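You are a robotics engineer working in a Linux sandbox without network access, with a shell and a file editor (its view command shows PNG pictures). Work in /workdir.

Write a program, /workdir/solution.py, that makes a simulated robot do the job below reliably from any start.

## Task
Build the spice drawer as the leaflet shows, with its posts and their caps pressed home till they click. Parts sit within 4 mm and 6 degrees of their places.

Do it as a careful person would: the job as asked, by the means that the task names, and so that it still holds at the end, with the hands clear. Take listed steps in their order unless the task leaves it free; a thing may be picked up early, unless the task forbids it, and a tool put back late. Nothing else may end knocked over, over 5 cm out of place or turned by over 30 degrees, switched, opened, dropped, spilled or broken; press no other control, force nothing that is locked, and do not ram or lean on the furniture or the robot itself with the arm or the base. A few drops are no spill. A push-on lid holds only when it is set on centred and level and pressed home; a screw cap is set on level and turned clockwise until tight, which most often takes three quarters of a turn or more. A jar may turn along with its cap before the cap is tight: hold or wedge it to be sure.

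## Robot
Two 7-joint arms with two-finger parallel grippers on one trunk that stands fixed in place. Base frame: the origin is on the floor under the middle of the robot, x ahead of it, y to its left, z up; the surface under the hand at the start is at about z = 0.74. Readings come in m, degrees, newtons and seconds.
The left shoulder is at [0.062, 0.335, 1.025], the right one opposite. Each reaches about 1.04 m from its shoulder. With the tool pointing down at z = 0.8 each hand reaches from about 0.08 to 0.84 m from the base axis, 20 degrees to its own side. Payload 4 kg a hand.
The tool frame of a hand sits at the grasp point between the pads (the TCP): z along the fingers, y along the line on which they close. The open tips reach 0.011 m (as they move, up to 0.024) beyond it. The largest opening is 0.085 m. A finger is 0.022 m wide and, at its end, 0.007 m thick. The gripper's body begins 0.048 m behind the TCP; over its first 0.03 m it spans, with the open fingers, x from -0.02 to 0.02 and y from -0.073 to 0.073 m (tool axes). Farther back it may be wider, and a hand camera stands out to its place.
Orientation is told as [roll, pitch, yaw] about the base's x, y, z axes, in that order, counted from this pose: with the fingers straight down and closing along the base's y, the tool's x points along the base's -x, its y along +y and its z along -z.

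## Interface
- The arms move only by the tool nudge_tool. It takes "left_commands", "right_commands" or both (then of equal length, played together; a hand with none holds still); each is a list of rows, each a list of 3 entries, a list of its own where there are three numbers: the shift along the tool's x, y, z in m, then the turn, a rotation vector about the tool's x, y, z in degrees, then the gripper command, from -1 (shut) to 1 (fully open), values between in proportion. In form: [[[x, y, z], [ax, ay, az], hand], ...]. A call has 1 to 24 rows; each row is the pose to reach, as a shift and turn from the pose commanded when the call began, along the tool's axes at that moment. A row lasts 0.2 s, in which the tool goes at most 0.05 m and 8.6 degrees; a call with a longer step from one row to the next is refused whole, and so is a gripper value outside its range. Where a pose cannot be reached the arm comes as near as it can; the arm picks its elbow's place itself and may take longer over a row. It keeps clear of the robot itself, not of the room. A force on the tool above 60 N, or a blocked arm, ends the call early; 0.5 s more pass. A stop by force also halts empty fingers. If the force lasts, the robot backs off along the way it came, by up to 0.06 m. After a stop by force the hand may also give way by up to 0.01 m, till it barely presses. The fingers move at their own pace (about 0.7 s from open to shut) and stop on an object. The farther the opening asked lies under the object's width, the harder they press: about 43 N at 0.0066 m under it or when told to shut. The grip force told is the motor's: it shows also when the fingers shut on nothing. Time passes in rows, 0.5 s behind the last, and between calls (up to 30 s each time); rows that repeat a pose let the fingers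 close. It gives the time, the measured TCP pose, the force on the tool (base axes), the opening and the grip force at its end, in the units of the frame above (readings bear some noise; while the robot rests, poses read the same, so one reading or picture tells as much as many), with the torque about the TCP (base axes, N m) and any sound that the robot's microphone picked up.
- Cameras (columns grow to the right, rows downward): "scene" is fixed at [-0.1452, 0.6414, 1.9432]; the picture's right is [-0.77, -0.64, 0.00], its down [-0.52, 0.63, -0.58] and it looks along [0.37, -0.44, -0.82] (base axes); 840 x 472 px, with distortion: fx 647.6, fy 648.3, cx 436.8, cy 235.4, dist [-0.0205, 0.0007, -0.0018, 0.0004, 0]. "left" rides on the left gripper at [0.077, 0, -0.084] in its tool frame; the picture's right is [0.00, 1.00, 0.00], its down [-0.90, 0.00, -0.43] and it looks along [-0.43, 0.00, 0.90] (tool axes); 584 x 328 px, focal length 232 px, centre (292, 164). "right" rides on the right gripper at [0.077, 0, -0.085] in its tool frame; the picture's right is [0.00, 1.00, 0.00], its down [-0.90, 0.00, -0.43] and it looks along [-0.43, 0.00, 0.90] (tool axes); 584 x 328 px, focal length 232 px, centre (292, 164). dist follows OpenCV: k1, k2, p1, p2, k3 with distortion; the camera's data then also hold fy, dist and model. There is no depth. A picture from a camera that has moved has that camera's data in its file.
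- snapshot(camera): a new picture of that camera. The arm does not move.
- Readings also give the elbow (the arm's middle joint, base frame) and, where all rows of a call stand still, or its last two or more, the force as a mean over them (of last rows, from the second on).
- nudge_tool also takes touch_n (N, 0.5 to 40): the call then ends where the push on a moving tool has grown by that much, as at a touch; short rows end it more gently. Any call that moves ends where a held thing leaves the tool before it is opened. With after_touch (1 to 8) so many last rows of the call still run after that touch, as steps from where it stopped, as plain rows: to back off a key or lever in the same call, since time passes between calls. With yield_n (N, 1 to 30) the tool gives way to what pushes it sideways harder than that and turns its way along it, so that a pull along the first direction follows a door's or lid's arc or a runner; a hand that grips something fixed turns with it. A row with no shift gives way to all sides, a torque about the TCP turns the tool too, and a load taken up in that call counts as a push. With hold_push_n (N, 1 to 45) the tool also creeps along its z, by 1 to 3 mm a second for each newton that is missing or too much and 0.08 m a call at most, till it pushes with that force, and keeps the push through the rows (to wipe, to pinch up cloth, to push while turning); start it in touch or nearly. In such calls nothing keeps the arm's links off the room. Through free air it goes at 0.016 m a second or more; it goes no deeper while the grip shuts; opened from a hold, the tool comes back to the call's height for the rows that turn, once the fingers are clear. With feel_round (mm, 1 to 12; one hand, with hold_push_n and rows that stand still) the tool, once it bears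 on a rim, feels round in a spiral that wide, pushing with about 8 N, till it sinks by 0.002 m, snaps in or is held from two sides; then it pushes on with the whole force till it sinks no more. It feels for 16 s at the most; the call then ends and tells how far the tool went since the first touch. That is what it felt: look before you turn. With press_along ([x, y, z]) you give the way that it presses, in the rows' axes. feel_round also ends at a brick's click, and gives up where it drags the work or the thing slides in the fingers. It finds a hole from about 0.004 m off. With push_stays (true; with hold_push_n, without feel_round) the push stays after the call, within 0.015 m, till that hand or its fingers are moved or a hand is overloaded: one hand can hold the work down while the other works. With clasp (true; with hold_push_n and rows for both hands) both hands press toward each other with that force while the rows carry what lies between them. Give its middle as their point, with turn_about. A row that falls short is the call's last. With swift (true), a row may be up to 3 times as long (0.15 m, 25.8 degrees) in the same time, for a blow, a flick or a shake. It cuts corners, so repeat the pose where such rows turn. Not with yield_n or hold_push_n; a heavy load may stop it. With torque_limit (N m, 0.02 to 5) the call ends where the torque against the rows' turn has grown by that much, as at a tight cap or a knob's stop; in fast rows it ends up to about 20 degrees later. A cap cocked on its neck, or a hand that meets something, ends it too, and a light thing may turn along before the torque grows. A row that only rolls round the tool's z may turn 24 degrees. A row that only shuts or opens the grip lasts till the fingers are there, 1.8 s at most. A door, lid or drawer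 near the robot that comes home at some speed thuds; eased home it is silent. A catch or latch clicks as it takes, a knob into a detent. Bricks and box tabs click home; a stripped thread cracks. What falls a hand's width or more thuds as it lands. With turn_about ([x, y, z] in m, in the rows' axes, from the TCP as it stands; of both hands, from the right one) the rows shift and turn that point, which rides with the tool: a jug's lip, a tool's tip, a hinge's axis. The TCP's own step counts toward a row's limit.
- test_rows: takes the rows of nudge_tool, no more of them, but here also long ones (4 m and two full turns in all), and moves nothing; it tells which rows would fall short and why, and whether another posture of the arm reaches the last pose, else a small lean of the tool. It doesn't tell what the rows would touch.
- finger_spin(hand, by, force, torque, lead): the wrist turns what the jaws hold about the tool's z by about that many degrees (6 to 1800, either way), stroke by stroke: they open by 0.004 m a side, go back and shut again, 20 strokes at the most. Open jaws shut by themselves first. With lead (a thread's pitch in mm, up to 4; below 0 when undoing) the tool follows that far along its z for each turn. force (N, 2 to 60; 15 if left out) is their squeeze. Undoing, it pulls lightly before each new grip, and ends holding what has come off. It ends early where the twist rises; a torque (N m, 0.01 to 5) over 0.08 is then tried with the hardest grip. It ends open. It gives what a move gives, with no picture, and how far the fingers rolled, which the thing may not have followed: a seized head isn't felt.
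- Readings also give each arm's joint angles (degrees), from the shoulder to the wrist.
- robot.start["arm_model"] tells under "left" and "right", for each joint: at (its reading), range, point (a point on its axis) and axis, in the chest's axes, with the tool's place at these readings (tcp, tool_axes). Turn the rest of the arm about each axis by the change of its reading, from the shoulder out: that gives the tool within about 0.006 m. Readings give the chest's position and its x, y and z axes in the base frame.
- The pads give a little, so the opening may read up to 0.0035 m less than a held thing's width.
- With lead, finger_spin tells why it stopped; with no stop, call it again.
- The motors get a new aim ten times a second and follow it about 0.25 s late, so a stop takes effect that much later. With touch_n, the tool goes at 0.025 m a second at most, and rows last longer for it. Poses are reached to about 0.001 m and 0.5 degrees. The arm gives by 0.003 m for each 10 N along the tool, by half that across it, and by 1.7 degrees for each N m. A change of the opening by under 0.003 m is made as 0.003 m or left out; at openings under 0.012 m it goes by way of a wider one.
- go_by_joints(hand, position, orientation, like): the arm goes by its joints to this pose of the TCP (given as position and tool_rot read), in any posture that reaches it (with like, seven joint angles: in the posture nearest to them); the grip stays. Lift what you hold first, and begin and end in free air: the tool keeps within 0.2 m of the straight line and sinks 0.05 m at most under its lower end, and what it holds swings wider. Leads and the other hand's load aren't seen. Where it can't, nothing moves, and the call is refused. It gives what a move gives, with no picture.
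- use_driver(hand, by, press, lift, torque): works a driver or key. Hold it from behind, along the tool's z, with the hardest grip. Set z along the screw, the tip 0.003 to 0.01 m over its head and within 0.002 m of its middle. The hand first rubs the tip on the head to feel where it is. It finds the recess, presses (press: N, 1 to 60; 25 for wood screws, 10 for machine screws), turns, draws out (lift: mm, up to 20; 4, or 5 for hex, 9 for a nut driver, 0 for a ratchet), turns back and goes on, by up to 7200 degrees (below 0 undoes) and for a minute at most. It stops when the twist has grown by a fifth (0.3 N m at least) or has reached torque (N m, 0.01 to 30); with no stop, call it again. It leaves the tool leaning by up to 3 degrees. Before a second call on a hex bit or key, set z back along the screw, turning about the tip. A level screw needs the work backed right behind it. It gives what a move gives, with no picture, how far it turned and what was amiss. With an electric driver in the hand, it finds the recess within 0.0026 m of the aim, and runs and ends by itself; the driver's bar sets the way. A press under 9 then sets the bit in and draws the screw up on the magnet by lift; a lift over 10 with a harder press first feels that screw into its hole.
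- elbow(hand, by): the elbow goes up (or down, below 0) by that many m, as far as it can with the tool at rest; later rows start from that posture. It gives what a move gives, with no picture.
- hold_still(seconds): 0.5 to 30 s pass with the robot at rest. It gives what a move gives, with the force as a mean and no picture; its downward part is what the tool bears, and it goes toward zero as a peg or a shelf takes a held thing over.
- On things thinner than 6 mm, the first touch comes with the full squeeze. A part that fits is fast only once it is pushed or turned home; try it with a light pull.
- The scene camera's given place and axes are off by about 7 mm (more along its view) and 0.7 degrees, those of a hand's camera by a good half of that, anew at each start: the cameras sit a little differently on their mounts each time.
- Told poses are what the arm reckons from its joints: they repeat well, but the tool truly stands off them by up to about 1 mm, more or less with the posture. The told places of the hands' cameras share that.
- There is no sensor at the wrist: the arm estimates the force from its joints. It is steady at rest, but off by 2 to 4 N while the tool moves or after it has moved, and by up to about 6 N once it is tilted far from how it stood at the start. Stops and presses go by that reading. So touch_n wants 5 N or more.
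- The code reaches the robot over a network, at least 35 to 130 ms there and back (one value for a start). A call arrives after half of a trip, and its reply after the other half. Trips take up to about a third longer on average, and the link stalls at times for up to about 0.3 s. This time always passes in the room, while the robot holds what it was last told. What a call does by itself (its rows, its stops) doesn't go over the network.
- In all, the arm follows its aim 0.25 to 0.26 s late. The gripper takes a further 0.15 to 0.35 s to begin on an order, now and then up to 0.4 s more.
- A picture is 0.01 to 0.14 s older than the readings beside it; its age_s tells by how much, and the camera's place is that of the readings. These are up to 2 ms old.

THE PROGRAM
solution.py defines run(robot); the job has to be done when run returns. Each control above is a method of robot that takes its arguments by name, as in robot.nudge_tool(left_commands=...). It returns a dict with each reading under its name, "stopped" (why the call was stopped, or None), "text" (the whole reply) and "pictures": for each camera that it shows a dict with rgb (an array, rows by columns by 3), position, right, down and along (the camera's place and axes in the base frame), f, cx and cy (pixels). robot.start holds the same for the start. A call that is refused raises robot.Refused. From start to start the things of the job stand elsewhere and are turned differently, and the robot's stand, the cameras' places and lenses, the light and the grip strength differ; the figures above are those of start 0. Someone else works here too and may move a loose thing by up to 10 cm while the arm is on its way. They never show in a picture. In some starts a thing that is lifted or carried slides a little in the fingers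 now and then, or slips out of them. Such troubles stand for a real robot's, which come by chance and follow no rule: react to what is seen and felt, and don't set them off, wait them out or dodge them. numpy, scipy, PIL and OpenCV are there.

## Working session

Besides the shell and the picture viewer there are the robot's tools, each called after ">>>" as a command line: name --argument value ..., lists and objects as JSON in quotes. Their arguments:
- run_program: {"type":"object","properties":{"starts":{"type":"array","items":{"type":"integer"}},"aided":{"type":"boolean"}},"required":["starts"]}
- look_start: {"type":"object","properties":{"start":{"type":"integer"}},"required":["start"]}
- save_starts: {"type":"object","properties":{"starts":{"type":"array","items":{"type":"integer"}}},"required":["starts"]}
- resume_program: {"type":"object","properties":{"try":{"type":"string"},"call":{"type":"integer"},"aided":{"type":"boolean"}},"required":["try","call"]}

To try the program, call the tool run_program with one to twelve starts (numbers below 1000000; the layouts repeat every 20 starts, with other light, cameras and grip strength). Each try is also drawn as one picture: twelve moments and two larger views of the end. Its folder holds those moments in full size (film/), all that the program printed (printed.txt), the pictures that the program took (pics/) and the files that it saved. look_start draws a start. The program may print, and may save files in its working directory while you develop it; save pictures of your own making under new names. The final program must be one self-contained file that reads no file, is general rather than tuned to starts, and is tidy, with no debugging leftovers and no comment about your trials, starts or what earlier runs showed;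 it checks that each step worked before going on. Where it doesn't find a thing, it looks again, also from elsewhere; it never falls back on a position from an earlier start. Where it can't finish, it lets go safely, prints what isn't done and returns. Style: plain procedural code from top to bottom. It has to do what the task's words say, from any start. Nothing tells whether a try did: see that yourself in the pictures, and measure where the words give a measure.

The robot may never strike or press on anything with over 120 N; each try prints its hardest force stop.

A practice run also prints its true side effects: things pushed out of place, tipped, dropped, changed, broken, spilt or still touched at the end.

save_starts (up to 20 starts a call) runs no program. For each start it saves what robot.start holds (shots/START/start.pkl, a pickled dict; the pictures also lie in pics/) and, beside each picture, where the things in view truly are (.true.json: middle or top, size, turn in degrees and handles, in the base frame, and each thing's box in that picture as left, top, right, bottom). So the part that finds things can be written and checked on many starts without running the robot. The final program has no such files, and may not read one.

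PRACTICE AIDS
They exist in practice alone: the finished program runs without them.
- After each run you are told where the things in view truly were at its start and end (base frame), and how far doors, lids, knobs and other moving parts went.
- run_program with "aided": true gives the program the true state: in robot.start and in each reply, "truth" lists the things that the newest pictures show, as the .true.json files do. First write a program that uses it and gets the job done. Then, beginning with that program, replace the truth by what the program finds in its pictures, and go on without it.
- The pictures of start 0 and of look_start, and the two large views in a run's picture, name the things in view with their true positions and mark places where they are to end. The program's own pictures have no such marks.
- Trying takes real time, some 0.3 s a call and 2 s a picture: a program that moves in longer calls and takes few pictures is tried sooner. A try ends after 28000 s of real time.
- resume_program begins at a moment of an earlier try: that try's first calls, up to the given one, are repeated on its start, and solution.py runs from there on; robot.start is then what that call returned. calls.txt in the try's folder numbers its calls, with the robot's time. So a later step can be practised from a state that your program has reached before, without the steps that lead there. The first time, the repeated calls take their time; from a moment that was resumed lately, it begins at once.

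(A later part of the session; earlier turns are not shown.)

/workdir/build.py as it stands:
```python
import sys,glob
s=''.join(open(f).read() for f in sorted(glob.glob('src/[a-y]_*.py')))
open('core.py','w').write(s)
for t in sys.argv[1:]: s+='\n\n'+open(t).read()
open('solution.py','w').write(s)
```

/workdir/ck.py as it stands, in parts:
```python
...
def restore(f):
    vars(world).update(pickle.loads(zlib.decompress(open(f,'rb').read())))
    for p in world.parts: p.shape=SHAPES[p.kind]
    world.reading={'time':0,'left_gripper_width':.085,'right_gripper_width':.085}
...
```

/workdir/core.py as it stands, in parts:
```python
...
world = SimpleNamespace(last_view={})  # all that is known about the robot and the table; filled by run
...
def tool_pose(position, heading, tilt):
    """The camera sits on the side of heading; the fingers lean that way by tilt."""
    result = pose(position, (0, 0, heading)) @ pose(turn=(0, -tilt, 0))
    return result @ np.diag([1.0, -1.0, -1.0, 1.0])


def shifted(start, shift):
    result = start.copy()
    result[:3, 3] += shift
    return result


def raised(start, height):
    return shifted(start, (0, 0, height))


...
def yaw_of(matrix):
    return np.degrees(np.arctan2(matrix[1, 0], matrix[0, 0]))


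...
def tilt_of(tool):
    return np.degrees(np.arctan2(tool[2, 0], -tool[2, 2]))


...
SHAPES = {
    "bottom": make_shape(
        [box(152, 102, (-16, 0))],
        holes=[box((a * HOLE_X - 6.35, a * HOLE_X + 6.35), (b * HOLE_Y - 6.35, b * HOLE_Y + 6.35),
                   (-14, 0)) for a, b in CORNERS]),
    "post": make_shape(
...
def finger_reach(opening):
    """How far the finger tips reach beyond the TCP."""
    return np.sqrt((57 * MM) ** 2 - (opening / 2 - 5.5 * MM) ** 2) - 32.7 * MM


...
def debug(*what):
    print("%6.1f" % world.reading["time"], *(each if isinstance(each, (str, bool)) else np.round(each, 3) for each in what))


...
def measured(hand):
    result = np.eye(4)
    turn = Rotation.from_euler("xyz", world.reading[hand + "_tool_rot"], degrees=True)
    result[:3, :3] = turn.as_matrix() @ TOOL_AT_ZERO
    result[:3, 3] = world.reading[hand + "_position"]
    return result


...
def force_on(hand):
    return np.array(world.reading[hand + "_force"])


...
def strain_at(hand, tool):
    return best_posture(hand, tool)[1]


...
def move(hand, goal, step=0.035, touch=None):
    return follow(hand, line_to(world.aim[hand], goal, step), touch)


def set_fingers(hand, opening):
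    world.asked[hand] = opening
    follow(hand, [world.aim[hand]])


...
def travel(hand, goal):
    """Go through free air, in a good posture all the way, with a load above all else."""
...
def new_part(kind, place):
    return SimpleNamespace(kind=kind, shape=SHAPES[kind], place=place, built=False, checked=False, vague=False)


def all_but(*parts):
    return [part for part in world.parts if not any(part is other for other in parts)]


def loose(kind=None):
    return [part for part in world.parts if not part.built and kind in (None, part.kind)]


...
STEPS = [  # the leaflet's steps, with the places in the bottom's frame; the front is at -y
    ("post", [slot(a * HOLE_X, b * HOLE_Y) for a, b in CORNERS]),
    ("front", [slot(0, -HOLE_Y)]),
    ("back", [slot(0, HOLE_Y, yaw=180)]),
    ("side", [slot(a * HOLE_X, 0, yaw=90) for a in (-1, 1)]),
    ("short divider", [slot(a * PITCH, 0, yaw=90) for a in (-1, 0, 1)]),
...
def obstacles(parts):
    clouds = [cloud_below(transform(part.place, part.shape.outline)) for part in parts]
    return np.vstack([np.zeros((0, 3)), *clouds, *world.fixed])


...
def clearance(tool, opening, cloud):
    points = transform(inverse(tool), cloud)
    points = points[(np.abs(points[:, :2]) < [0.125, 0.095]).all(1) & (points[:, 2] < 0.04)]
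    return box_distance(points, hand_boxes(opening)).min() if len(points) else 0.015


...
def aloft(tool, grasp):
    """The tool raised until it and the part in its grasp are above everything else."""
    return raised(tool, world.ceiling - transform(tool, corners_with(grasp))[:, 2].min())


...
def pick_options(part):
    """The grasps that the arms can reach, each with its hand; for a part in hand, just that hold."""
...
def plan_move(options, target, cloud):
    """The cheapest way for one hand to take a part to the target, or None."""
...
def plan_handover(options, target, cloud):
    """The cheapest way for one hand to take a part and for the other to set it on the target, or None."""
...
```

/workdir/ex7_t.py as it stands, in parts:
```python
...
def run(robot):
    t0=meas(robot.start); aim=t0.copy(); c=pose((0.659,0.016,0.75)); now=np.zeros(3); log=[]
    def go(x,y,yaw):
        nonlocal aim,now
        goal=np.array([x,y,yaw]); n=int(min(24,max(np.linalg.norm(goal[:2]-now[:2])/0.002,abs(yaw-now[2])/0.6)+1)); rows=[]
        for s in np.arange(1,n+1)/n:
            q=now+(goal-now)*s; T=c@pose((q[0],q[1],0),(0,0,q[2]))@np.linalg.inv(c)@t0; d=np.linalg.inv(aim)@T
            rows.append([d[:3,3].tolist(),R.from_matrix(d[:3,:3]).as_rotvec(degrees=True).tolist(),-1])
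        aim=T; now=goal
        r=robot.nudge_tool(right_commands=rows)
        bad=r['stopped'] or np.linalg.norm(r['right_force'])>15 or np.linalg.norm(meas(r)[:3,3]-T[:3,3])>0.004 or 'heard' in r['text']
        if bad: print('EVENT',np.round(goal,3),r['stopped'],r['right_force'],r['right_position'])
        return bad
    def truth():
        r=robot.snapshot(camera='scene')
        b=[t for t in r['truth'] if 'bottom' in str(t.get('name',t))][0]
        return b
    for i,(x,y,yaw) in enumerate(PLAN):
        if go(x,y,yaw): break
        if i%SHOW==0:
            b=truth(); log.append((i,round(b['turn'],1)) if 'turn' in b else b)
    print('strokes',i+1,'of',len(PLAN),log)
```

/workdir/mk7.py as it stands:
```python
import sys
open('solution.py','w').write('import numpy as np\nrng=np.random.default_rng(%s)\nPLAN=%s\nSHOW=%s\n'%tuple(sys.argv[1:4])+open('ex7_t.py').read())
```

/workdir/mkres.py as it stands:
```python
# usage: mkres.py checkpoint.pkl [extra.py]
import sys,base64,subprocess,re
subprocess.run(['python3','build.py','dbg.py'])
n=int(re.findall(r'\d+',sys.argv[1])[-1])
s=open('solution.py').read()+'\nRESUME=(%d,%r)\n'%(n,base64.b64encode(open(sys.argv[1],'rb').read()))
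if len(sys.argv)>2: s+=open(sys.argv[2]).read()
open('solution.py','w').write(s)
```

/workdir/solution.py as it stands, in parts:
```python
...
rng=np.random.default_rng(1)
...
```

```bash
cd /workdir && sed -i "s/log.append((i,round(b\['turn'\],1)) if 'turn' in b else b)/log.append((i,b['yaw']))/" ex7_t.py && python3 mk7.py 1 "[(-0.010-0.03*(i%2),-0.012+rng.uniform(-.002,.002),6-0.1*i) for i in range(130)]" 8
```

```text
(no output)
```

>>> resume_program --try "041_start365" --call 136 --aided true

```text
start 365: the program ran to its end; ended at 271 s after 3 calls; force stops 0; side effects: sd post2 is still touched; picture: runs/045_start365/film.png
truly, at the start (base frame, m): drawer bottom middle [0.659, 0.016, 0.751], turned 2.0 degrees; drawer front middle [0.615, 0.168, 0.777], turned 0.0 degrees; drawer back middle [0.615, 0.228, 0.777], turned -180.0 degrees; drawer side middle [0.695, -0.265, 0.777], turned 0.0 degrees; long rail middle [0.615, 0.335, 0.747], turned 0.0 degrees; short rail middle [0.451, 0.202, 0.747], turned -94.0 degrees; drawer side middle [0.695, -0.31, 0.777], turned 0.0 degrees; long rail middle [0.655, 0.472, 0.747], turned 1.0 degrees; short rail middle [0.439, -0.182, 0.747], turned -83.0 degrees; short divider middle [0.695, -0.355, 0.773], turned 0.0 degrees; short divider middle [0.695, -0.4, 0.773], turned 0.0 degrees; short divider middle [0.695, -0.445, 0.773], turned 0.0 degrees; long divider middle [0.615, 0.28, 0.773], turned 0.0 degrees; corner post middle [0.555, -0.27, 0.796], turned -90.0 degrees; corner post middle [0.555, -0.33, 0.796], turned -90.0 degrees; corner post middle [0.555, -0.39, 0.796], turned -90.0 degrees
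truly, at the end (base frame, m): drawer bottom middle [0.626, 0.007, 0.751], turned 6.0 degrees; drawer front middle [0.615, 0.168, 0.777], turned 0.0 degrees; drawer back middle [0.615, 0.228, 0.777], turned -180.0 degrees; drawer side middle [0.695, -0.265, 0.777], turned 0.0 degrees; long rail middle [0.615, 0.335, 0.747], turned 0.0 degrees; short rail middle [0.451, 0.202, 0.747], turned -94.0 degrees; drawer side middle [0.695, -0.31, 0.777], turned 0.0 degrees; long rail middle [0.655, 0.472, 0.747], turned 1.0 degrees; short rail middle [0.439, -0.182, 0.747], turned -83.0 degrees; short divider middle [0.695, -0.355, 0.773], turned 0.0 degrees; short divider middle [0.695, -0.4, 0.773], turned 0.0 degrees; short divider middle [0.695, -0.445, 0.773], turned 0.0 degrees; long divider middle [0.615, 0.28, 0.773], turned 0.0 degrees; corner post middle [0.555, -0.27, 0.796], turned -90.0 degrees; corner post middle [0.555, -0.33, 0.796], turned -90.0 degrees; corner post middle [0.77, -0.064, 0.799], turned -174.0 degrees
EVENT [-0.04 -0.01  5.9 ] None [5.0, -1.9, -0.1] [0.7679, -0.0641, 0.8412]
strokes 2 of 130 [(0, 5.0)]
```

```bash
cd /workdir && sed -i "s/>0.004 or/>0.012 or/; s/\['right_force'\])>15/['right_force'])>20/" ex7_t.py && python3 mk7.py 1 "[(-0.010-0.03*(i%2),-0.012+rng.uniform(-.002,.002),6-0.1*i) for i in range(130)]" 8
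```

```text
(no output)
```

>>> resume_program --try "041_start365" --call 136 --aided true

```text
start 365: the program ran to its end; ended at 765 s after 147 calls; force stops 0; side effects: sd post2 is still touched; picture: runs/046_start365/film.png
truly, at the start (base frame, m): drawer bottom middle [0.659, 0.016, 0.751], turned 2.0 degrees; drawer front middle [0.615, 0.168, 0.777], turned 0.0 degrees; drawer back middle [0.615, 0.228, 0.777], turned -180.0 degrees; drawer side middle [0.695, -0.265, 0.777], turned 0.0 degrees; long rail middle [0.615, 0.335, 0.747], turned 0.0 degrees; short rail middle [0.451, 0.202, 0.747], turned -94.0 degrees; drawer side middle [0.695, -0.31, 0.777], turned 0.0 degrees; long rail middle [0.655, 0.472, 0.747], turned 1.0 degrees; short rail middle [0.439, -0.182, 0.747], turned -83.0 degrees; short divider middle [0.695, -0.355, 0.773], turned 0.0 degrees; short divider middle [0.695, -0.4, 0.773], turned 0.0 degrees; short divider middle [0.695, -0.445, 0.773], turned 0.0 degrees; long divider middle [0.615, 0.28, 0.773], turned 0.0 degrees; corner post middle [0.555, -0.27, 0.796], turned -90.0 degrees; corner post middle [0.555, -0.33, 0.796], turned -90.0 degrees; corner post middle [0.555, -0.39, 0.796], turned -90.0 degrees
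truly, at the end (base frame, m): drawer bottom middle [0.644, 0.0, 0.754], turned -5.0 degrees; drawer front middle [0.615, 0.168, 0.777], turned 0.0 degrees; drawer back middle [0.615, 0.228, 0.777], turned -180.0 degrees; drawer side middle [0.695, -0.265, 0.777], turned 0.0 degrees; long rail middle [0.615, 0.335, 0.747], turned 0.0 degrees; short rail middle [0.451, 0.202, 0.747], turned -94.0 degrees; drawer side middle [0.695, -0.31, 0.777], turned 0.0 degrees; long rail middle [0.655, 0.472, 0.747], turned 1.0 degrees; short rail middle [0.439, -0.182, 0.747], turned -83.0 degrees; short divider middle [0.695, -0.355, 0.773], turned 0.0 degrees; short divider middle [0.695, -0.4, 0.773], turned 0.0 degrees; short divider middle [0.695, -0.445, 0.773], turned 0.0 degrees; long divider middle [0.615, 0.28, 0.773], turned 0.0 degrees; corner post middle [0.555, -0.27, 0.796], turned -90.0 degrees; corner post middle [0.555, -0.33, 0.796], turned -90.0 degrees; corner post middle [0.771, -0.098, 0.806], turned 175.0 degrees
strokes 130 of 130 [(0, 5.0), (8, 9.0), (16, 8.0), (24, 7.0), (32, 6.0), (40, 5.0), (48, 0.0), (56, 3.0), (64, 2.0), (72, 2.0), (80, 1.0), (88, 0.0), (96, -1.0), (104, -1.0), (112, -2.0), (120, -3.0), (128, -4.0)]
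```

```bash
cd /workdir && cat > ex8_t.py <<'E'
import numpy as np
from scipy.spatial.transform import Rotation as R
def pose(p=(0,0,0),t=(0,0,0)):
    m=np.eye(4); m[:3,:3]=R.from_rotvec(np.array(t,float),degrees=True).as_matrix(); m[:3,3]=p; return m
def meas(r):
    m=np.eye(4); m[:3,:3]=R.from_euler('xyz',r['right_tool_rot'],degrees=True).as_matrix()@np.diag([-1.,1,-1]); m[:3,3]=r['right_position']; return m
def run(robot):
    t0=meas(robot.start); aim=t0.copy(); c=pose((0.659,0.016,0.75)); now=np.zeros(3); log=[]
    def go(x,y,yaw):
        nonlocal aim,now
        goal=np.array([x,y,yaw]); n=int(min(24,max(np.linalg.norm(goal[:2]-now[:2])/0.00201,abs(yaw-now[2])/0.6)+1)); rows=[]
        for s in np.arange(1,n+1)/n:
            q=now+(goal-now)*s; T=c@pose((q[0],q[1],0),(0,0,q[2]))@np.linalg.inv(c)@t0; d=np.linalg.inv(aim)@T
            rows.append([d[:3,3].tolist(),R.from_matrix(d[:3,:3]).as_rotvec(degrees=True).tolist(),-1])
        aim=T; now=goal
        r=robot.nudge_tool(right_commands=rows)
        bad=r['stopped'] or np.linalg.norm(r['right_force'])>20 or np.linalg.norm(meas(r)[:3,3]-T[:3,3])>0.012 or 'heard' in r['text']
        if bad: print('EVENT',np.round(goal,3),r['stopped'],r['right_force'],r['right_position'])
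        return bad
    def grip(v): robot.nudge_tool(right_commands=[[[0,0,0],[0,0,0],v]])
    def truth():
        r=robot.snapshot(camera='scene')
        return [t for t in r['truth'] if 'bottom' in t['name']][0]
    for i in range(N):
        yaw=YAW+rng.uniform(-.4,.4)
        for x in (0,-.008,-.016,-.024,-.032,-.04,-.02,0):
            if go(x,Y,yaw): print('cycle',i,log); return
            if x in(-.024,0) and i%8==0: log.append(truth()['yaw'])
            if x==-.04: grip(-0.2); grip(-1)
        grip(-0.2); grip(-1)
    print('no event',log)
E
cat > mk8.py <<'E'
import sys
open('solution.py','w').write('import numpy as np\nrng=np.random.default_rng(%s)\nYAW=%s\nY=%s\nN=%s\n'%tuple(sys.argv[1:5])+open('ex8_t.py').read())
E
python3 mk8.py 1 -1 0 40
```

```text
(no output)
```

>>> resume_program --try "041_start365" --call 136 --aided true

```text
start 365: the program ran to its end; ended at 270 s after 4 calls; force stops 0; side effects: none; picture: runs/047_start365/film.png
truly, at the start (base frame, m): drawer bottom middle [0.659, 0.016, 0.751], turned 2.0 degrees; drawer front middle [0.615, 0.168, 0.777], turned 0.0 degrees; drawer back middle [0.615, 0.228, 0.777], turned -180.0 degrees; drawer side middle [0.695, -0.265, 0.777], turned 0.0 degrees; long rail middle [0.615, 0.335, 0.747], turned 0.0 degrees; short rail middle [0.451, 0.202, 0.747], turned -94.0 degrees; drawer side middle [0.695, -0.31, 0.777], turned 0.0 degrees; long rail middle [0.655, 0.472, 0.747], turned 1.0 degrees; short rail middle [0.439, -0.182, 0.747], turned -83.0 degrees; short divider middle [0.695, -0.355, 0.773], turned 0.0 degrees; short divider middle [0.695, -0.4, 0.773], turned 0.0 degrees; short divider middle [0.695, -0.445, 0.773], turned 0.0 degrees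; long divider middle [0.615, 0.28, 0.773], turned 0.0 degrees; corner post middle [0.555, -0.27, 0.796], turned -90.0 degrees; corner post middle [0.555, -0.33, 0.796], turned -90.0 degrees; corner post middle [0.555, -0.39, 0.796], turned -90.0 degrees
truly, at the end (base frame, m): drawer bottom middle [0.738, 0.046, 0.784], turned -15.0 degrees; drawer front middle [0.617, 0.167, 0.777], turned 0.0 degrees; drawer back middle [0.615, 0.228, 0.777], turned -180.0 degrees; drawer side middle [0.695, -0.265, 0.777], turned 0.0 degrees; long rail middle [0.615, 0.335, 0.747], turned 0.0 degrees; short rail middle [0.451, 0.202, 0.747], turned -94.0 degrees; drawer side middle [0.695, -0.31, 0.777], turned 0.0 degrees; long rail middle [0.655, 0.472, 0.747], turned 1.0 degrees; short rail middle [0.439, -0.182, 0.747], turned -83.0 degrees; short divider middle [0.695, -0.355, 0.773], turned 0.0 degrees; short divider middle [0.695, -0.4, 0.773], turned 0.0 degrees; short divider middle [0.695, -0.445, 0.773], turned 0.0 degrees; long divider middle [0.615, 0.28, 0.773], turned 0.0 degrees; corner post middle [0.555, -0.27, 0.796], turned -90.0 degrees; corner post middle [0.555, -0.33, 0.796], turned -90.0 degrees; corner post middle [0.844, -0.083, 0.799], turned 164.0 degrees
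EVENT [-0.016  0.    -0.991] stopped in row 4 (right hand): the arm was blocked (hand on something outside); the commanded pose is now the measured one [-2.1, -1.8, -3.6] [0.7946, -0.1023, 0.8735]
cycle 0 [2.0]
```

```bash
cd /workdir && python3 mk8.py 2 3 0 30
```

```text
(no output)
```

>>> resume_program --try "041_start365" --call 136 --aided true

```text
start 365: the program ran to its end; ended at 311 s after 33 calls; force stops 0; side effects: none; picture: runs/048_start365/film.png
truly, at the start (base frame, m): drawer bottom middle [0.659, 0.016, 0.751], turned 2.0 degrees; drawer front middle [0.615, 0.168, 0.777], turned 0.0 degrees; drawer back middle [0.615, 0.228, 0.777], turned -180.0 degrees; drawer side middle [0.695, -0.265, 0.777], turned 0.0 degrees; long rail middle [0.615, 0.335, 0.747], turned 0.0 degrees; short rail middle [0.451, 0.202, 0.747], turned -94.0 degrees; drawer side middle [0.695, -0.31, 0.777], turned 0.0 degrees; long rail middle [0.655, 0.472, 0.747], turned 1.0 degrees; short rail middle [0.439, -0.182, 0.747], turned -83.0 degrees; short divider middle [0.695, -0.355, 0.773], turned 0.0 degrees; short divider middle [0.695, -0.4, 0.773], turned 0.0 degrees; short divider middle [0.695, -0.445, 0.773], turned 0.0 degrees; long divider middle [0.615, 0.28, 0.773], turned 0.0 degrees; corner post middle [0.555, -0.27, 0.796], turned -90.0 degrees; corner post middle [0.555, -0.33, 0.796], turned -90.0 degrees; corner post middle [0.555, -0.39, 0.796], turned -90.0 degrees
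truly, at the end (base frame, m): drawer bottom middle [0.656, 0.131, 0.806], turned 43.0 degrees; drawer front middle [0.615, 0.166, 0.777], turned 0.0 degrees; drawer back middle [0.622, 0.25, 0.785], turned -180.0 degrees; drawer side middle [0.695, -0.265, 0.777], turned 0.0 degrees; long rail middle [0.615, 0.334, 0.747], turned 0.0 degrees; short rail middle [0.451, 0.202, 0.747], turned -94.0 degrees; drawer side middle [0.695, -0.31, 0.777], turned 0.0 degrees; long rail middle [0.655, 0.472, 0.747], turned 1.0 degrees; short rail middle [0.439, -0.182, 0.747], turned -83.0 degrees; short divider middle [0.695, -0.355, 0.773], turned 0.0 degrees; short divider middle [0.695, -0.4, 0.773], turned 0.0 degrees; short divider middle [0.695, -0.445, 0.773], turned 0.0 degrees; long divider middle [0.615, 0.279, 0.773], turned 0.0 degrees; corner post middle [0.555, -0.27, 0.796], turned -90.0 degrees; corner post middle [0.555, -0.33, 0.796], turned -90.0 degrees; corner post middle [0.691, 0.295, 0.809], turned -136.0 degrees
EVENT [-0.04   0.     3.251] stopped in row 1 (right hand): the held thing left the tool; the commanded pose is now the measured one [0.9, -1.7, 0.3] [0.777, -0.0553, 0.8443]
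cycle 2 [3.0, 4.0, 6.0]
```

```bash
cd /workdir && python3 mk8.py 3 -1.3 -0.006 30
```

```text
(no output)
```

>>> resume_program --try "041_start365" --call 136 --aided true

```text
start 365: the program ran to its end; ended at 843 s after 372 calls; force stops 0; side effects: none; picture: runs/049_start365/film.png
truly, at the start (base frame, m): drawer bottom middle [0.659, 0.016, 0.751], turned 2.0 degrees; drawer front middle [0.615, 0.168, 0.777], turned 0.0 degrees; drawer back middle [0.615, 0.228, 0.777], turned -180.0 degrees; drawer side middle [0.695, -0.265, 0.777], turned 0.0 degrees; long rail middle [0.615, 0.335, 0.747], turned 0.0 degrees; short rail middle [0.451, 0.202, 0.747], turned -94.0 degrees; drawer side middle [0.695, -0.31, 0.777], turned 0.0 degrees; long rail middle [0.655, 0.472, 0.747], turned 1.0 degrees; short rail middle [0.439, -0.182, 0.747], turned -83.0 degrees; short divider middle [0.695, -0.355, 0.773], turned 0.0 degrees; short divider middle [0.695, -0.4, 0.773], turned 0.0 degrees; short divider middle [0.695, -0.445, 0.773], turned 0.0 degrees; long divider middle [0.615, 0.28, 0.773], turned 0.0 degrees; corner post middle [0.555, -0.27, 0.796], turned -90.0 degrees; corner post middle [0.555, -0.33, 0.796], turned -90.0 degrees; corner post middle [0.555, -0.39, 0.796], turned -90.0 degrees
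truly, at the end (base frame, m): drawer bottom middle [0.853, -0.092, 0.748], turned 90.0 degrees; drawer front middle [0.615, 0.168, 0.777], turned 0.0 degrees; drawer back middle [0.615, 0.228, 0.777], turned -180.0 degrees; drawer side middle [0.695, -0.265, 0.777], turned 0.0 degrees; long rail middle [0.615, 0.335, 0.747], turned 0.0 degrees; short rail middle [0.451, 0.202, 0.747], turned -94.0 degrees; drawer side middle [0.695, -0.31, 0.777], turned 0.0 degrees; long rail middle [0.655, 0.472, 0.747], turned 1.0 degrees; short rail middle [0.439, -0.182, 0.747], turned -83.0 degrees; short divider middle [0.695, -0.355, 0.773], turned 0.0 degrees; short divider middle [0.695, -0.4, 0.773], turned 0.0 degrees; short divider middle [0.695, -0.445, 0.773], turned 0.0 degrees; long divider middle [0.615, 0.28, 0.773], turned 0.0 degrees; corner post middle [0.555, -0.27, 0.796], turned -90.0 degrees; corner post middle [0.555, -0.33, 0.796], turned -90.0 degrees; corner post middle [0.938, 0.044, 0.796], turned -90.0 degrees
no event [0.0, -1.0, 2.0, 90.0, 90.0, 90.0, 90.0, 90.0, 90.0, 90.0, 90.0, 90.0]
```

```bash
cd /workdir; cat ck.py | head -20; ls runs/039_start345/ck_* | head -3; cat > t72.py <<'E'
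import sys,glob,pickle,zlib,time
from core import *
import core
np.set_printoptions(precision=2,suppress=True,linewidth=200)
for d in sys.argv[1:]:
    f=sorted(glob.glob(d+'/ck_*.pkl'))[0]
    vars(world).update(pickle.loads(zlib.decompress(open(f,'rb').read()))); world.reading={'time':0}
    for p in world.parts: p.shape=SHAPES[p.kind]
    bottom=world.parts[0]
    print('==',d,bottom.place[:2,3],yaw_of(bottom.place))
    done=[bottom]
    for kind,places in STEPS:
        row=[]
        for place in places:
            part=loose(kind)[0] if loose(kind) else None
            if part is None: continue
            cloud=obstacles(done)
            opts=pick_options(part)
            plan=plan_move(opts,bottom.place@place,cloud)
            if plan: row.append('%s %.1f(strain %.1f tilt %d x%.2f)'%(plan.hand[0],plan.cost,max(strain_at(plan.hand,plan.goal),strain_at(plan.hand,aloft(plan.goal,plan.grasp))),tilt_of(plan.goal),plan.goal[0,3]))
            else:
                h=plan_handover(opts,bottom.place@place,cloud) if opts else None
                row.append('handover %.1f'%h.cost if h else 'NONE')
        for place in places: done.append(new_part(kind,bottom.place@place))
        print(kind,row,flush=True)
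E
python3 build.py dbg.py; python3 t72.py runs/039_start345 runs/039_start346 runs/039_start358 runs/039_start351
```

```text
# offline planning from a checkpoint
from lg import *
import zlib
def restore(f):
    vars(world).update(pickle.loads(zlib.decompress(open(f,'rb').read())))
    for p in world.parts: p.shape=SHAPES[p.kind]
    world.reading={'time':0,'left_gripper_width':.085,'right_gripper_width':.085}
def tell(plan):
    if not plan: return print('NONE')
    print(plan.hand,'cost %.1f face %d w %.0f open %.0f tilt %.0f roll %.2f'%(plan.cost,plan.grasp.face,plan.grasp.width*1e3,plan.opening*1e3,tilt_of(plan.source),plan.source[2,1]),plan.grasp.tool[:3,3]*1e3,'lean',plan.lean,'HAND' if plan.taker else '')
if __name__=='__main__':
  for f in sys.argv[1:]:
    restore(f); kind,place=open_places()[0]
    for part in filter(is_astray,loose()):
        t=time.time(); o=pick_options(part); print(part.kind,middle_of(part),part.place[2,:3],'low %.4f'%transform(part.place,part.shape.corners)[:,2].min(),len(o),len(with_room(o,room_at_source,obstacles(all_but(part)))),end=' ')
        if part.kind==kind: tell(plan_delivery(part,world.parts[0].place@place))
        print('%.1fs'%(time.time()-t))
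runs/039_start345/ck_0088.pkl
runs/039_start345/ck_0163.pkl
runs/039_start345/ck_0265.pkl
== runs/039_start345 [0.66 0.02] -178.05830846168357
post ['r 1.7(strain 0.3 tilt 35 x0.79)', 'r 0.5(strain 0.0 tilt 25 x0.80)', 'r 0.1(strain 0.0 tilt 5 x0.52)', 'r 0.1(strain 0.0 tilt 5 x0.53)']
front ['l 0.8(strain 0.0 tilt 4 x0.63)']
back ['l 1.0(strain 0.0 tilt 15 x0.69)']
side ['NONE', 'r 0.3(strain 0.0 tilt 14 x0.52)']
short divider ['r 0.9(strain 0.3 tilt 24 x0.72)', 'r 0.3(strain 0.0 tilt 14 x0.66)', 'r 0.3(strain 0.0 tilt 14 x0.59)']
long divider ['l 0.3(strain 0.0 tilt 5 x0.69)']
long rail ['l 0.2(strain 0.0 tilt 5 x0.65)', 'l 0.2(strain 0.0 tilt 15 x0.66)']
short rail ['l 5.6(strain 0.5 tilt 55 x0.79)', 'l 0.1(strain 0.0 tilt 5 x0.52)']
cap ['l 0.6(strain 0.0 tilt 15 x0.79)', 'r 0.9(strain 0.3 tilt 15 x0.79)', 'l 0.5(strain 0.0 tilt 5 x0.52)', 'l 0.5(strain 0.0 tilt 5 x0.53)']
== runs/039_start346 [0.68 0.06] -103.15664084584887
post ['r 0.5(strain 0.0 tilt 24 x0.62)', 'l 1.0(strain 0.0 tilt 24 x0.79)', 'r 0.1(strain 0.0 tilt 4 x0.56)', 'r 0.1(strain 0.0 tilt 14 x0.73)']
front ['l 0.7(strain 0.0 tilt 15 x0.60)']
back ['handover 8.7']
side ['l 1.9(strain 0.1 tilt 34 x0.70)', 'r 0.1(strain 0.0 tilt 14 x0.65)']
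short divider ['r 0.5(strain 0.1 tilt 24 x0.69)', 'r 0.1(strain 0.0 tilt 14 x0.68)', 'r 0.1(strain 0.0 tilt 14 x0.66)']
long divider ['l 0.5(strain 0.0 tilt 4 x0.69)']
long rail ['l 0.4(strain 0.0 tilt 4 x0.59)', 'handover 7.9']
short rail ['l 0.4(strain 0.0 tilt 14 x0.70)', 'l 0.4(strain 0.0 tilt 14 x0.64)']
cap ['l 0.6(strain 0.0 tilt 5 x0.63)', 'l 0.7(strain 0.0 tilt 14 x0.79)', 'l 0.6(strain 0.0 tilt 5 x0.56)', 'r 0.6(strain 0.0 tilt 4 x0.73)']
== runs/039_start358 [ 0.69 -0.  ] -89.96123207478861
post ['r 0.1(strain 0.0 tilt 14 x0.60)', 'r 2.4(strain 0.0 tilt 44 x0.77)', 'r 0.1(strain 0.0 tilt 4 x0.60)', 'r 0.1(strain 0.0 tilt 14 x0.77)']
front ['l 0.5(strain 0.0 tilt 15 x0.60)']
back ['l 6.0(strain 0.2 tilt 55 x0.77)']
side ['r 0.3(strain 0.0 tilt 24 x0.68)', 'r 0.1(strain 0.0 tilt 14 x0.68)']
short divider ['r 0.1(strain 0.0 tilt 14 x0.68)', 'r 0.1(strain 0.0 tilt 14 x0.68)', 'r 0.1(strain 0.0 tilt 14 x0.68)']
long divider ['l 0.8(strain 0.0 tilt 5 x0.69)']
long rail ['l 0.5(strain 0.0 tilt 4 x0.60)', 'l 3.9(strain 0.4 tilt 35 x0.77)']
short rail ['l 0.4(strain 0.0 tilt 4 x0.68)', 'r 0.4(strain 0.0 tilt 4 x0.68)']
cap ['l 0.6(strain 0.0 tilt 14 x0.59)', 'l 0.6(strain 0.0 tilt 14 x0.77)', 'l 0.6(strain 0.0 tilt 14 x0.59)', 'r 0.7(strain 0.0 tilt 14 x0.77)']
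== runs/039_start351 [ 0.69 -0.03] -81.78494641956858
post ['r 0.1(strain 0.0 tilt 4 x0.58)', 'r 1.3(strain 0.0 tilt 34 x0.75)', 'r 0.1(strain 0.0 tilt 4 x0.62)', 'r 0.1(strain 0.0 tilt 14 x0.79)']
front ['l 0.5(strain 0.0 tilt 15 x0.61)']
back ['l 2.4(strain 0.0 tilt 35 x0.77)']
side ['r 0.1(strain 0.0 tilt 14 x0.67)', 'r 0.1(strain 0.0 tilt 14 x0.70)']
short divider ['r 0.1(strain 0.0 tilt 14 x0.68)', 'r 0.1(strain 0.0 tilt 14 x0.69)', 'r 0.1(strain 0.0 tilt 14 x0.69)']
long divider ['l 0.8(strain 0.1 tilt 5 x0.68)']
long rail ['l 0.4(strain 0.0 tilt 5 x0.60)', 'l 1.8(strain 0.4 tilt 25 x0.77)']
short rail ['l 0.4(strain 0.0 tilt 5 x0.67)', 'r 0.4(strain 0.0 tilt 4 x0.71)']
cap ['r 0.8(strain 0.0 tilt 14 x0.58)', 'r 1.3(strain 0.0 tilt 24 x0.75)', 'r 0.8(strain 0.0 tilt 14 x0.62)', 'r 0.8(strain 0.0 tilt 14 x0.79)']
```

```bash
cd /workdir && ls -d runs/*start115 runs/014_start65; for d in runs/*start115 runs/014_start65 runs/036_start318 runs/039_start358; do echo == $d; grep -E " site |^ *[0-9.]+ (left|right) 0" $d/debug.txt | head -3; grep -n -m1 -B14 -E "!!|TROUBLE" $d/debug.txt | cut -c1-170; done
```

```text
runs/014_start65
runs/028_start115
runs/029_start115
== runs/028_start115
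  76.9 right 0.764 [0.59 0.05 0.76] 90.177 [ 1.3   2.79 -2.47]
 149.7 left 0.914 [0.58 0.05 0.76] 90.002 [ 1.98 -4.36 -6.54]
 149.7 site [0. 0. 0.] -89.998
54- 224.1   press [ 0.4  0.1 -3.9] [1.4 1.2 7.5] False
55- 224.8   press [ 0.4  0.1 -4. ] [ 0.9  0.9 10.1] False
56- 225.6   press [ 0.4  0.2 -4. ] [-0.4  0.4 14.2] False
57- 226.3   press [-0.2 -0.1 -5. ] [-1.7  0.  14. ] True
58- 230.4   drawer right 0.702 359 [-0.2  -0.04 -0.  ] [-0.   -0.    0.03]
59- 230.4   drawer left 0.811 397 [-1.45 -0.94  0.09] [-0.    0.01 -0.01]
60- 230.4   placed post 0.692 574 [0.07 0.13 0.03] [-0.   -0.   -0.26]
61-CK 128 239.6
62- 239.6 BUILD post left 0.064 [ 0.51 -0.17] to [0.67 0.19] heading 0.311 tilt 5.001 [-0.55  0.   80.8 ] 0.04 
63- 261.2   confirm post 0.732 254 [-0.83 -0.69 -0.  ]
64- 262.9   confirm post 0.616 555 [-0.03 -0.16 -0.  ]
65- 266.9   confirm post 0.654 853 [-0.1   0.12  0.  ]
66- 273.0   gripped 24.1 [-0.21  0.09  0.38] [ 0.01 -0.2  -0.05] [-0.7 -0.8  0.1]
67- 275.0 NOTE INJECT post [ 0.58 -0.01  0.96]
68: 279.9 TROUBLE Trouble( the post has slipped out [ 0.58 -0.01  0.92]
== runs/029_start115
== runs/014_start65
  80.3 right 0.936 [0.66 0.02 0.76] 1.933 [-1.33 -1.1   7.72]
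 155.3 left 0.937 [0.66 0.02 0.76] 1.932 [-2.81  1.03 -0.96]
 155.3 site [-0.04  0.    0.  ] -178.068
63- 267.7   confirm post 0.711 246 [-0.66  0.01  0.  ]
64- 271.9   confirm post 0.757 391 [-0.06 -0.01  0.  ]
65- 278.1   gripped 24.1 [-0.19  0.2  -0.12] [ 0.34  0.   -0.06] [-0.6 -0.4  0. ]
66- 291.6   watch 1.962 [0.73 0.34 0.9 ]
67- 300.7   drawer right 0.809 330 [ 0.11 -0.21  0.  ] [0. 0. 0.]
68- 300.7   drawer left 0.865 222 [ 1.3  1.2 -0.1] [-0.03 -0.02  0.05]
69- 300.7   hold 0.885 96 [-1.96  0.01  1.15] [-0.01 -0.95 -0.03]
70- 300.7   hold 0.806 247 [ 1.61  0.41 -0.67] [-0.13  1.42 -0.03]
71- 305.9   drawer right 0.796 167 [ 0.62 -0.06 -0.  ] [ 0.    0.   -0.07]
72- 305.9   drawer left 0.719 199 [0.97 1.25 0.04] [-0.03 -0.04  0.14]
73- 305.9   hold 0.852 155 [ 0.22  0.03 -0.19] [ 0.05 -0.14 -0.03]
74- 305.9   hold 0.849 311 [-0.14  0.01 -0.06] [-0.06 -0.21 -0.05]
75- 307.1   line
76- 308.6   sunk -1.72 [ 1.3  1.  -1.9] [-0.05 -0.01  0.22]
77:   !! 164 309.8 stopped in row 1 (right hand): the held thing left the tool; the commanded pose is now the measured one ['heard: snap, thud, thud, thud, thud']
== runs/036_start318
  93.2 right 0.992 [0.69 0.   0.76] 90.043 [ 1.75  2.8  -8.82]
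 166.9 left 0.993 [0.69 0.   0.76] 90.043 [ 0.74 -2.8  -0.24]
 166.9 site [-0.01  0.    0.  ] -89.957
82- 422.6   drawer left 0.767 331 [ 1.64 -0.96  0.  ] [-0.    0.   -0.24]
83- 422.6   drawer right 0.877 252 [-2.    1.19 -0.08] [-0.06  0.04  0.23]
84- 422.6   hold 0.867 105 [0.78 0.05 0.44] [-0.02 -0.5  -0.04]
85- 422.6   hold 0.642 338 [-1.27 -0.71  0.11] [-0.14  1.08 -0.07]
86- 427.9   drawer left 0.71 69 [-0.08  0.41  0.  ] [-0.    0.    0.03]
87- 427.9   drawer right 0.907 247 [-1.89  0.75 -0.04] [-0.05  0.03  0.2 ]
88- 427.9   hold 0.831 148 [ 0.56  0.   -0.33] [-0.01 -0.13 -0.02]
89- 427.9   hold 0.701 394 [-0.21 -0.2  -0.09] [-0.01  0.07 -0.02]
90- 429.2   line
91- 430.6   sunk -1.144 [ 3.4  0.3 -0.6] [ 0.01  0.57 -0.03]
92- 431.4   press [ 0.7 -0.1 -1. ] [ 2.6  0.3 -0.2] False
93- 432.2   press [ 0.7 -0.1 -3.3] [2.  0.  0.9] False
94- 433.0   press [-2.1 -5.2 -5.2] [ 0.3 -2.9 -0.4] True
95- 436.9   drawer left 0.182 499 [-0.49  3.06  0.  ] [-0.    0.   -0.74]
96: 436.9 TROUBLE Trouble( the drawer is not where it was [ 0.68 -0.    0.76]
== runs/039_start358
  78.8 right 0.956 [0.69 0.   0.76] 90.043 [1.62 0.01 1.07]
 150.7 left 0.99 [ 0.69 -0.    0.76] 90.039 [-1.03  3.44  6.58]
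 150.7 site [-0.01  0.    0.  ] -89.961
86- 418.8   press [ 0.   0.3 -4.4] [-2.7  1.1  2.5] False
87- 419.6   press [-2.1  0.1 -4.8] [-9.   3.8  4.5] False
88- 420.4   press [-1.6 -0.2 -4.9] [-11.4   4.1   9.2] False
89- 421.2   press [-1.  -0.4 -5. ] [-13.    4.9  12.2] False
90- 422.0   press [ 0.1 -0.2 -5.3] [-12.9   4.2  14.9] False
91- 422.8   press [ 1.3 -0.5 -5.7] [-12.6   4.3  16.2] False
92- 423.6   press [ 1.3 -0.5 -5.8] [-11.9   4.   18.2] False
93- 424.3   press [ 1.2 -0.5 -5.9] [-11.7   3.9  20. ] False
94- 425.1   press [ 1.4 -0.4 -6.1] [-10.3   3.3  21.7] False
95- 425.9   press [ 1.2 -0.5 -6.2] [-10.3   3.8  24.1] False
96- 426.7   press [ 1.4 -0.3 -6.4] [-9.7  3.1 25.7] False
97- 427.5   press [ 1.2 -0.4 -6.6] [-8.6  3.3 27.8] False
98- 428.3   press [ 2.  -1.8 -7.1] [-8.   1.2 30.1] True
99- 432.8   drawer left 0.144 403 [ 1.01 -1.34  0.  ] [-0.    0.   -0.21]
100: 432.8 TROUBLE Trouble( the drawer is not where it was [ 0.68 -0.    0.76]grep: runs/029_start115/debug.txt: No such file or directory
grep: runs/029_start115/debug.txt: No such file or directory
```

```bash
cd /workdir && d=runs/028_start115; grep -n -E "!!|TROUBLE" $d/debug.txt | cut -c1-170; n=$(grep -n "passed its limit" $d/debug.txt | head -1 | cut -d: -f1); sed -n "$((n-16)),$((n+3))p" $d/debug.txt | cut -c1-170; grep -n -B3 "passed its limit" $d/replies.txt | cut -c1-200; cat runs/029_start115/printed.txt | head -20; grep -h "BUILD post" runs/014_start65/debug.txt runs/036_start318/debug.txt runs/039_start358/debug.txt | cut -c1-110
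```

```text
68: 279.9 TROUBLE Trouble( the post has slipped out [ 0.58 -0.01  0.92]
112:   !! 252 475.8 stopped in row 4 (right hand): the held thing left the tool; the commanded pose is now the measured one []
113: 475.8 TROUBLE Trouble( the post has slipped out [ 0.51 -0.29  0.86]
199:   !! 388 705.1 stopped in row 4 (left hand): the force on the tool passed its limit at 180 N (the readings are from after the stop); the commanded pose is now the me
200: 705.1 TROUBLE Trouble( the front has slipped out [0.48 0.13 0.78]
201:   !! 389 707.1 None ['heard: thud, thud, thud, thud']
204: 743.2 TROUBLE Trouble( the drawer is not where it was [0.58 0.05 0.76]
207: 780.4 TROUBLE Trouble( the drawer is not where it was [0.58 0.05 0.76]
210: 819.1 TROUBLE Trouble( the drawer is not where it was [0.58 0.05 0.76]
213: 858.0 TROUBLE Trouble( the drawer is not where it was [0.58 0.05 0.76]
216: 896.8 TROUBLE Trouble( the drawer is not where it was [0.58 0.05 0.76]
219: 935.7 TROUBLE Trouble( the drawer is not where it was [0.58 0.05 0.76]
222: 974.6 TROUBLE Trouble( the drawer is not where it was [0.58 0.05 0.76]
CK 357 651.7
 651.7 BUILD front left 0.531 [0.56 0.28] to [0.5  0.05] heading 0.118 tilt 15.0 [28.66  0.   71.27] 0.022 
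 673.7   confirm front 0.714 203 [-0.05 -0.84 -0.  ]
 675.3   confirm front 0.685 346 [-0.03  0.15 -0.  ]
 680.0   confirm front 0.708 439 [-0.12  0.16  0.  ]
 685.2   gripped 6.1 [ 0.33 -0.39 -0.46] [-0.17 -0.1  -0.09] [-0.9  0.7 -0.1]
 693.6   watch 1.722 [ 0.56 -0.19  0.97]
 700.8   drawer left 0.729 465 [ 0.07 -1.7   0.  ] [-0.   -0.   -0.22]
 700.8   drawer right 0.61 682 [-0.43  1.47 -0.01] [-0.   -0.03  0.12]
 700.8   hold 0.693 254 [-1.01  0.44  2.5 ] [-0.3   4.08 -0.09]
 700.8   hold 0.696 319 [ 0.28 -0.41 -0.24] [-0.22  0.04 -0.02]
 702.3   drawer left 0.699 448 [-0.2  -0.05  0.  ] [-0.   -0.    0.01]
 702.3   drawer right 0.639 638 [-0.4   1.5  -0.09] [ 0.01 -0.02  0.17]
 702.3   hold 0.694 255 [-0.57  0.3   0.36] [-0.16  0.05  0.02]
 702.3   hold 0.706 333 [ 0.3  -0.14 -0.27] [0.07 0.02 0.04]
 703.5   line
   !! 388 705.1 stopped in row 4 (left hand): the force on the tool passed its limit at 180 N (the readings are from after the stop); the commanded pose is now the measur
 705.1 TROUBLE Trouble( the front has slipped out [0.48 0.13 0.78]
   !! 389 707.1 None ['heard: thud, thud, thud, thud']
 743.2   drawer left 0.083 4811 [-5.6  0.3 -0. ] [-0.   0.   1.5]
290-381 700.8 go_by right [0.5583, -0.1848, 0.9748] [1.6, -1.1, -0.3] [0.29, 0.25, 0.23] 0.0403 0.0 [-17  36 -31  79  -8  67  22] 
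291-384 702.3 nudge left [0.5, 0.0196, 0.9347] [-1.4, -0.4, -2.3] [0.23, -0.12, -0.1] 0.0061 44.6 [ 11  36 -30  83  10  57  48] 
292-387 703.5 nudge left [0.4988, 0.02, 0.9284] [-1.1, -0.3, -2.0] [0.16, 0.03, -0.01] 0.0061 45.0 [ 11  36 -30  84  10  56  48] 
293:388 705.1 nudge left [0.5015, 0.0842, 0.8036] [3.0, 7.0, -9.1] [-0.04, 0.58, 0.19] 0.038 22.8 [ 23  55 -17  68  18  77  31] stopped in row 4 (left hand): the force on the tool passed its limit at 
time: 704.9
left_position: [0.4996, 0.0191, 0.9187]
left_tool_rot: [-0.3, 10.9, 89.8]
left_force: [-1.4, -0.9, -2.6]
left_moment: [0.16, 0.03, 0.19]
left_gripper_width: 0.0061
left_finger_force: 44.6
left_joint angles: [11.7, 37.1, -30.5, 85.1, 11.2, 55.5, 48.5]
left_elbow: [0.308, 0.285, 1.362]
right_position: [0.5586, -0.1852, 0.9749]
right_tool_rot: [-25.1, 9.0, -154.1]
right_force: [1.9, -1.0, -0.2]
right_moment: [0.29, 0.27, 0.33]
right_gripper_width: 0.0403
right_finger_force: 0.0
right_joint angles: [-17.5, 36.9, -31.8, 79.9, -8.8, 67.2, 22.5]
right_elbow: [0.2961, -0.4111, 1.3631]
left
drawer bottom [0.585, 0.05, 0.751] -90.0 0
drawer front [0.492, 0.049, 0.877] -90.0 0
 155.3 BUILD post right 0.63 [ 0.56 -0.27] to [ 0.8  -0.07] heading 88.91 tilt 25.0 [-2.8  -0.   82.33] 0.04 0
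 255.2 BUILD post right 1.615 [ 0.56 -0.39] to [0.79 0.11] heading 89.944 tilt 35.0 [-3.33 -0.   81.91] 0.04 0
 353.6 BUILD post left 1.318 [ 0.56 -0.33] to [0.79 0.11] heading -90.053 tilt 35.0 [ 3.33 -0.   81.91] 0.04 0
 412.4 BUILD post right 1.647 [ 0.56 -0.45] to [0.79 0.11] heading 90.356 tilt 35.0 [-3.33 -0.   81.91] 0.04 0
 237.6 BUILD post right 0.319 [ 0.6  -0.28] to [ 0.77 -0.14] heading 88.229 tilt 14.999 [-1.75  0.   81.96] 0.
 367.6 BUILD post left 0.526 [ 0.6  -0.22] to [0.77 0.13] heading -0.678 tilt 25.0 [ 0.    2.8  82.33] 0.04 
 539.9 BUILD post right 0.064 [ 0.6  -0.34] to [ 0.58 -0.14] heading 90.444 tilt 5.0 [-0.55  0.   80.8 ] 0.04 
 612.2 BUILD post right 0.075 [ 0.6 -0.4] to [0.58 0.13] heading 90.955 tilt 15.0 [-1.75  0.   81.96] 0.04 
 221.3 BUILD post right 0.323 [ 0.61 -0.22] to [ 0.77 -0.14] heading -89.378 tilt 15.0 [ 1.75 -0.   81.96] 0.0
 348.8 BUILD post left 1.442 [ 0.61 -0.28] to [0.77 0.13] heading -89.846 tilt 35.0 [ 3.33 -0.   81.91] 0.04 
 561.2 BUILD post right 0.074 [ 0.61 -0.34] to [0.58 0.13] heading 90.46 tilt 15.0 [-1.75  0.   81.96] 0.04 
 636.3 BUILD post right 0.063 [ 0.61 -0.4 ] to [ 0.58 -0.14] heading 0.52 tilt 5.0 [-0.    0.55 80.8 ] 0.04 
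```

```bash
cd /workdir && cat > t73.py <<'E'
from ck import *
np.set_printoptions(precision=3,suppress=True,linewidth=200)
for d in ('345','346','358'):
    restore(sorted(glob.glob('runs/039_start%s/ck_*'%d))[0])
    b=world.parts[0].place; print(d,b[:2,3],yaw_of(b),'leaflet foot',world.fixed[-1][world.fixed[-1][:,2]<0.75][[0,-1]])
    cloud=obstacles(all_but(world.parts[0]))
    # far edge
    for k,half in ((0,.152),(1,.102)):
        n=b[:3,k]*np.sign(b[0,k])
        if n[0]<0.7: continue
        for hand in HANDS:
          for flip in (0,180):
            out=[]
            for tilt in (0,5,10,15,20,25,30,35):
                p=b[:3,3]+n*(half+0.011+0.008+0.012*np.tan(np.radians(tilt))); p[2]=0.745+0.011*np.sin(np.radians(tilt))
                t=tool_pose(p,np.degrees(np.arctan2(n[1],n[0]))+flip,tilt*(1 if flip==0 else -1))@pose((0,0,-finger_reach(0.07)))
                out.append('%d: %.1f/%.1f %d'%(tilt,strain_at(hand,t),strain_at(hand,raised(t,0.14)),1e3*clearance(t,0.07,cloud)))
            print(hand,flip,out)
E
python3 t73.py; cat ex6.py | head -30
```

```text
345 [0.659 0.016] -178.05830846168357 leaflet foot [[ 0.859 -0.096  0.748]
 [ 0.896  0.25   0.748]]
left 0 ['0: inf/inf -13', '5: inf/inf -4', '10: inf/inf 4', '15: inf/inf 15', '20: inf/inf 21', '25: 0.0/0.5 20', '30: 0.0/0.0 20', '35: 0.0/0.0 20']
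left 180 ['0: inf/inf 22', '5: inf/inf 22', '10: inf/inf 22', '15: inf/inf 21', '20: inf/inf 21', '25: 0.0/0.6 20', '30: 0.0/0.0 20', '35: 0.0/0.0 20']
right 0 ['0: inf/inf -13', '5: inf/inf -4', '10: inf/inf 4', '15: inf/inf 15', '20: inf/inf 21', '25: 0.4/inf 20', '30: 0.0/0.1 20', '35: 0.0/0.0 20']
right 180 ['0: inf/inf 22', '5: inf/inf 22', '10: inf/inf 22', '15: inf/inf 21', '20: inf/inf 21', '25: 0.4/inf 20', '30: 0.0/0.1 20', '35: 0.0/0.0 20']
346 [0.678 0.061] -103.15664084584887 leaflet foot [[ 0.844 -0.231  0.748]
 [ 0.857  0.225  0.748]]
left 0 ['0: inf/inf -4', '5: inf/inf 6', '10: inf/inf 15', '15: 0.0/inf 30', '20: 0.0/0.0 32', '25: 0.0/0.0 32', '30: 0.0/0.0 31', '35: 0.0/0.0 33']
left 180 ['0: inf/inf 34', '5: inf/inf 34', '10: inf/inf 34', '15: 0.7/inf 33', '20: 0.2/0.6 32', '25: 0.0/0.2 32', '30: 0.0/0.0 31', '35: 0.0/0.0 33']
right 0 ['0: inf/inf -4', '5: inf/inf 6', '10: inf/inf 15', '15: inf/inf 30', '20: inf/inf 32', '25: 0.2/inf 32', '30: 0.0/0.2 31', '35: 0.0/0.0 33']
right 180 ['0: inf/inf 34', '5: inf/inf 34', '10: inf/inf 34', '15: inf/inf 33', '20: inf/inf 32', '25: 0.2/inf 32', '30: 0.0/0.2 31', '35: 0.0/0.0 33']
358 [ 0.685 -0.   ] -89.96123207478861 leaflet foot [[ 0.848 -0.31   0.748]
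 [ 0.967  0.131  0.748]]
left 0 ['0: inf/inf 77', '5: inf/inf 88', '10: inf/inf 96', '15: inf/inf 101', '20: 0.1/inf 106', '25: 0.0/0.0 113', '30: 0.0/0.0 119', '35: 0.0/0.0 15']
left 180 ['0: inf/inf 93', '5: inf/inf 96', '10: inf/inf 96', '15: inf/inf 101', '20: 0.1/inf 106', '25: 0.0/0.0 113', '30: 0.0/0.0 119', '35: 0.0/0.0 15']
right 0 ['0: inf/inf 77', '5: inf/inf 88', '10: inf/inf 96', '15: inf/inf 101', '20: 0.1/inf 106', '25: 0.0/0.0 113', '30: 0.0/0.0 119', '35: 0.0/0.0 15']
right 180 ['0: inf/inf 93', '5: inf/inf 96', '10: inf/inf 96', '15: inf/inf 101', '20: 0.1/inf 106', '25: 0.0/0.0 113', '30: 0.0/0.0 119', '35: 0.0/0.0 15']

RESUME=(222,RESUME[1])
def tr(tag):
    r=world.robot.snapshot(camera='right')
    b=[o for o in r['truth'] if 'bottom' in o['name']]
    debug(tag,measured('left')[:3,3]*1e3,force_on('left'),world.reading['left_moment'],opening_of('left')*1e3,str([(o['centre'],o['yaw'],o['tilt']) for o in b]),world.clicked)
def resumed():
    world.aim={h:measured(h) for h in HANDS}; world.asked={'left':SHUT,'right':WIDE_OPEN}; world.clicked=False
    tr('start')
    for i in range(16):
        move('left',raised(world.aim['left'],-0.0025)); tr('down')
        if world.clicked: break
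    move('left',measured('left')); tr('eased')
    set_fingers('left',0.04); tr('open')
    take_reply(world.robot.hold_still(seconds=1)); tr('later')
```

```bash
cd /workdir && cat > ex9.py <<'E'

def tr():
    r=world.robot.snapshot(camera='scene')
    b=[o for o in r['truth'] if 'bottom' in o['name']][0]
    return b['centre'],b['yaw'],b['tilt']
def resumed():
    world.aim={h:measured(h) for h in HANDS}
    b=world.parts[0].place; n=b[:3,0]*np.sign(b[0,0]); head=np.degrees(np.arctan2(n[1],n[0])); tilt=30
    far=b[:3,3]+n*(0.152+0.011+0.008+0.012*np.tan(np.radians(tilt))); far[2]=0.7455+0.011*np.sin(np.radians(tilt))
    near=b[:3,3]-n*(0.152+0.011+0.008+0.04); near[2]=0.7455+0.011*np.sin(np.radians(15))
    L=tool_pose(far,head+180,-tilt)@pose((0,0,-finger_reach(0.08))); Rr=tool_pose(near,head+180,-15)@pose((0,0,-finger_reach(0.08)))
    for h,t in (('left',L),('right',Rr)):
        set_fingers(h,0.08); travel(h,raised(t,0.14)); debug(h,str(move(h,t,0.005,touch=9)),force_on(h))
    for i in range(N):
        move('left',shifted(L,-n*0.048),0.002); f=force_on('left'); s=world.reading['text']; a=tr() if i%4==0 else ''
        move('left',L); move('right',shifted(Rr,n*0.048),0.002); g=force_on('right'); s+=world.reading['text']; move('right',Rr)
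        t=tr(); debug(i,f,g,str(a),str(t),str('heard' in s))
        if abs(t[0][0]-b[0,3])>0.012 or abs(t[0][1]-b[1,3])>0.025: debug('EVENT'); break
N=40
E
python3 mkres.py runs/039_start345/ck_0088.pkl ex9.py
```

```text
(no output)
```

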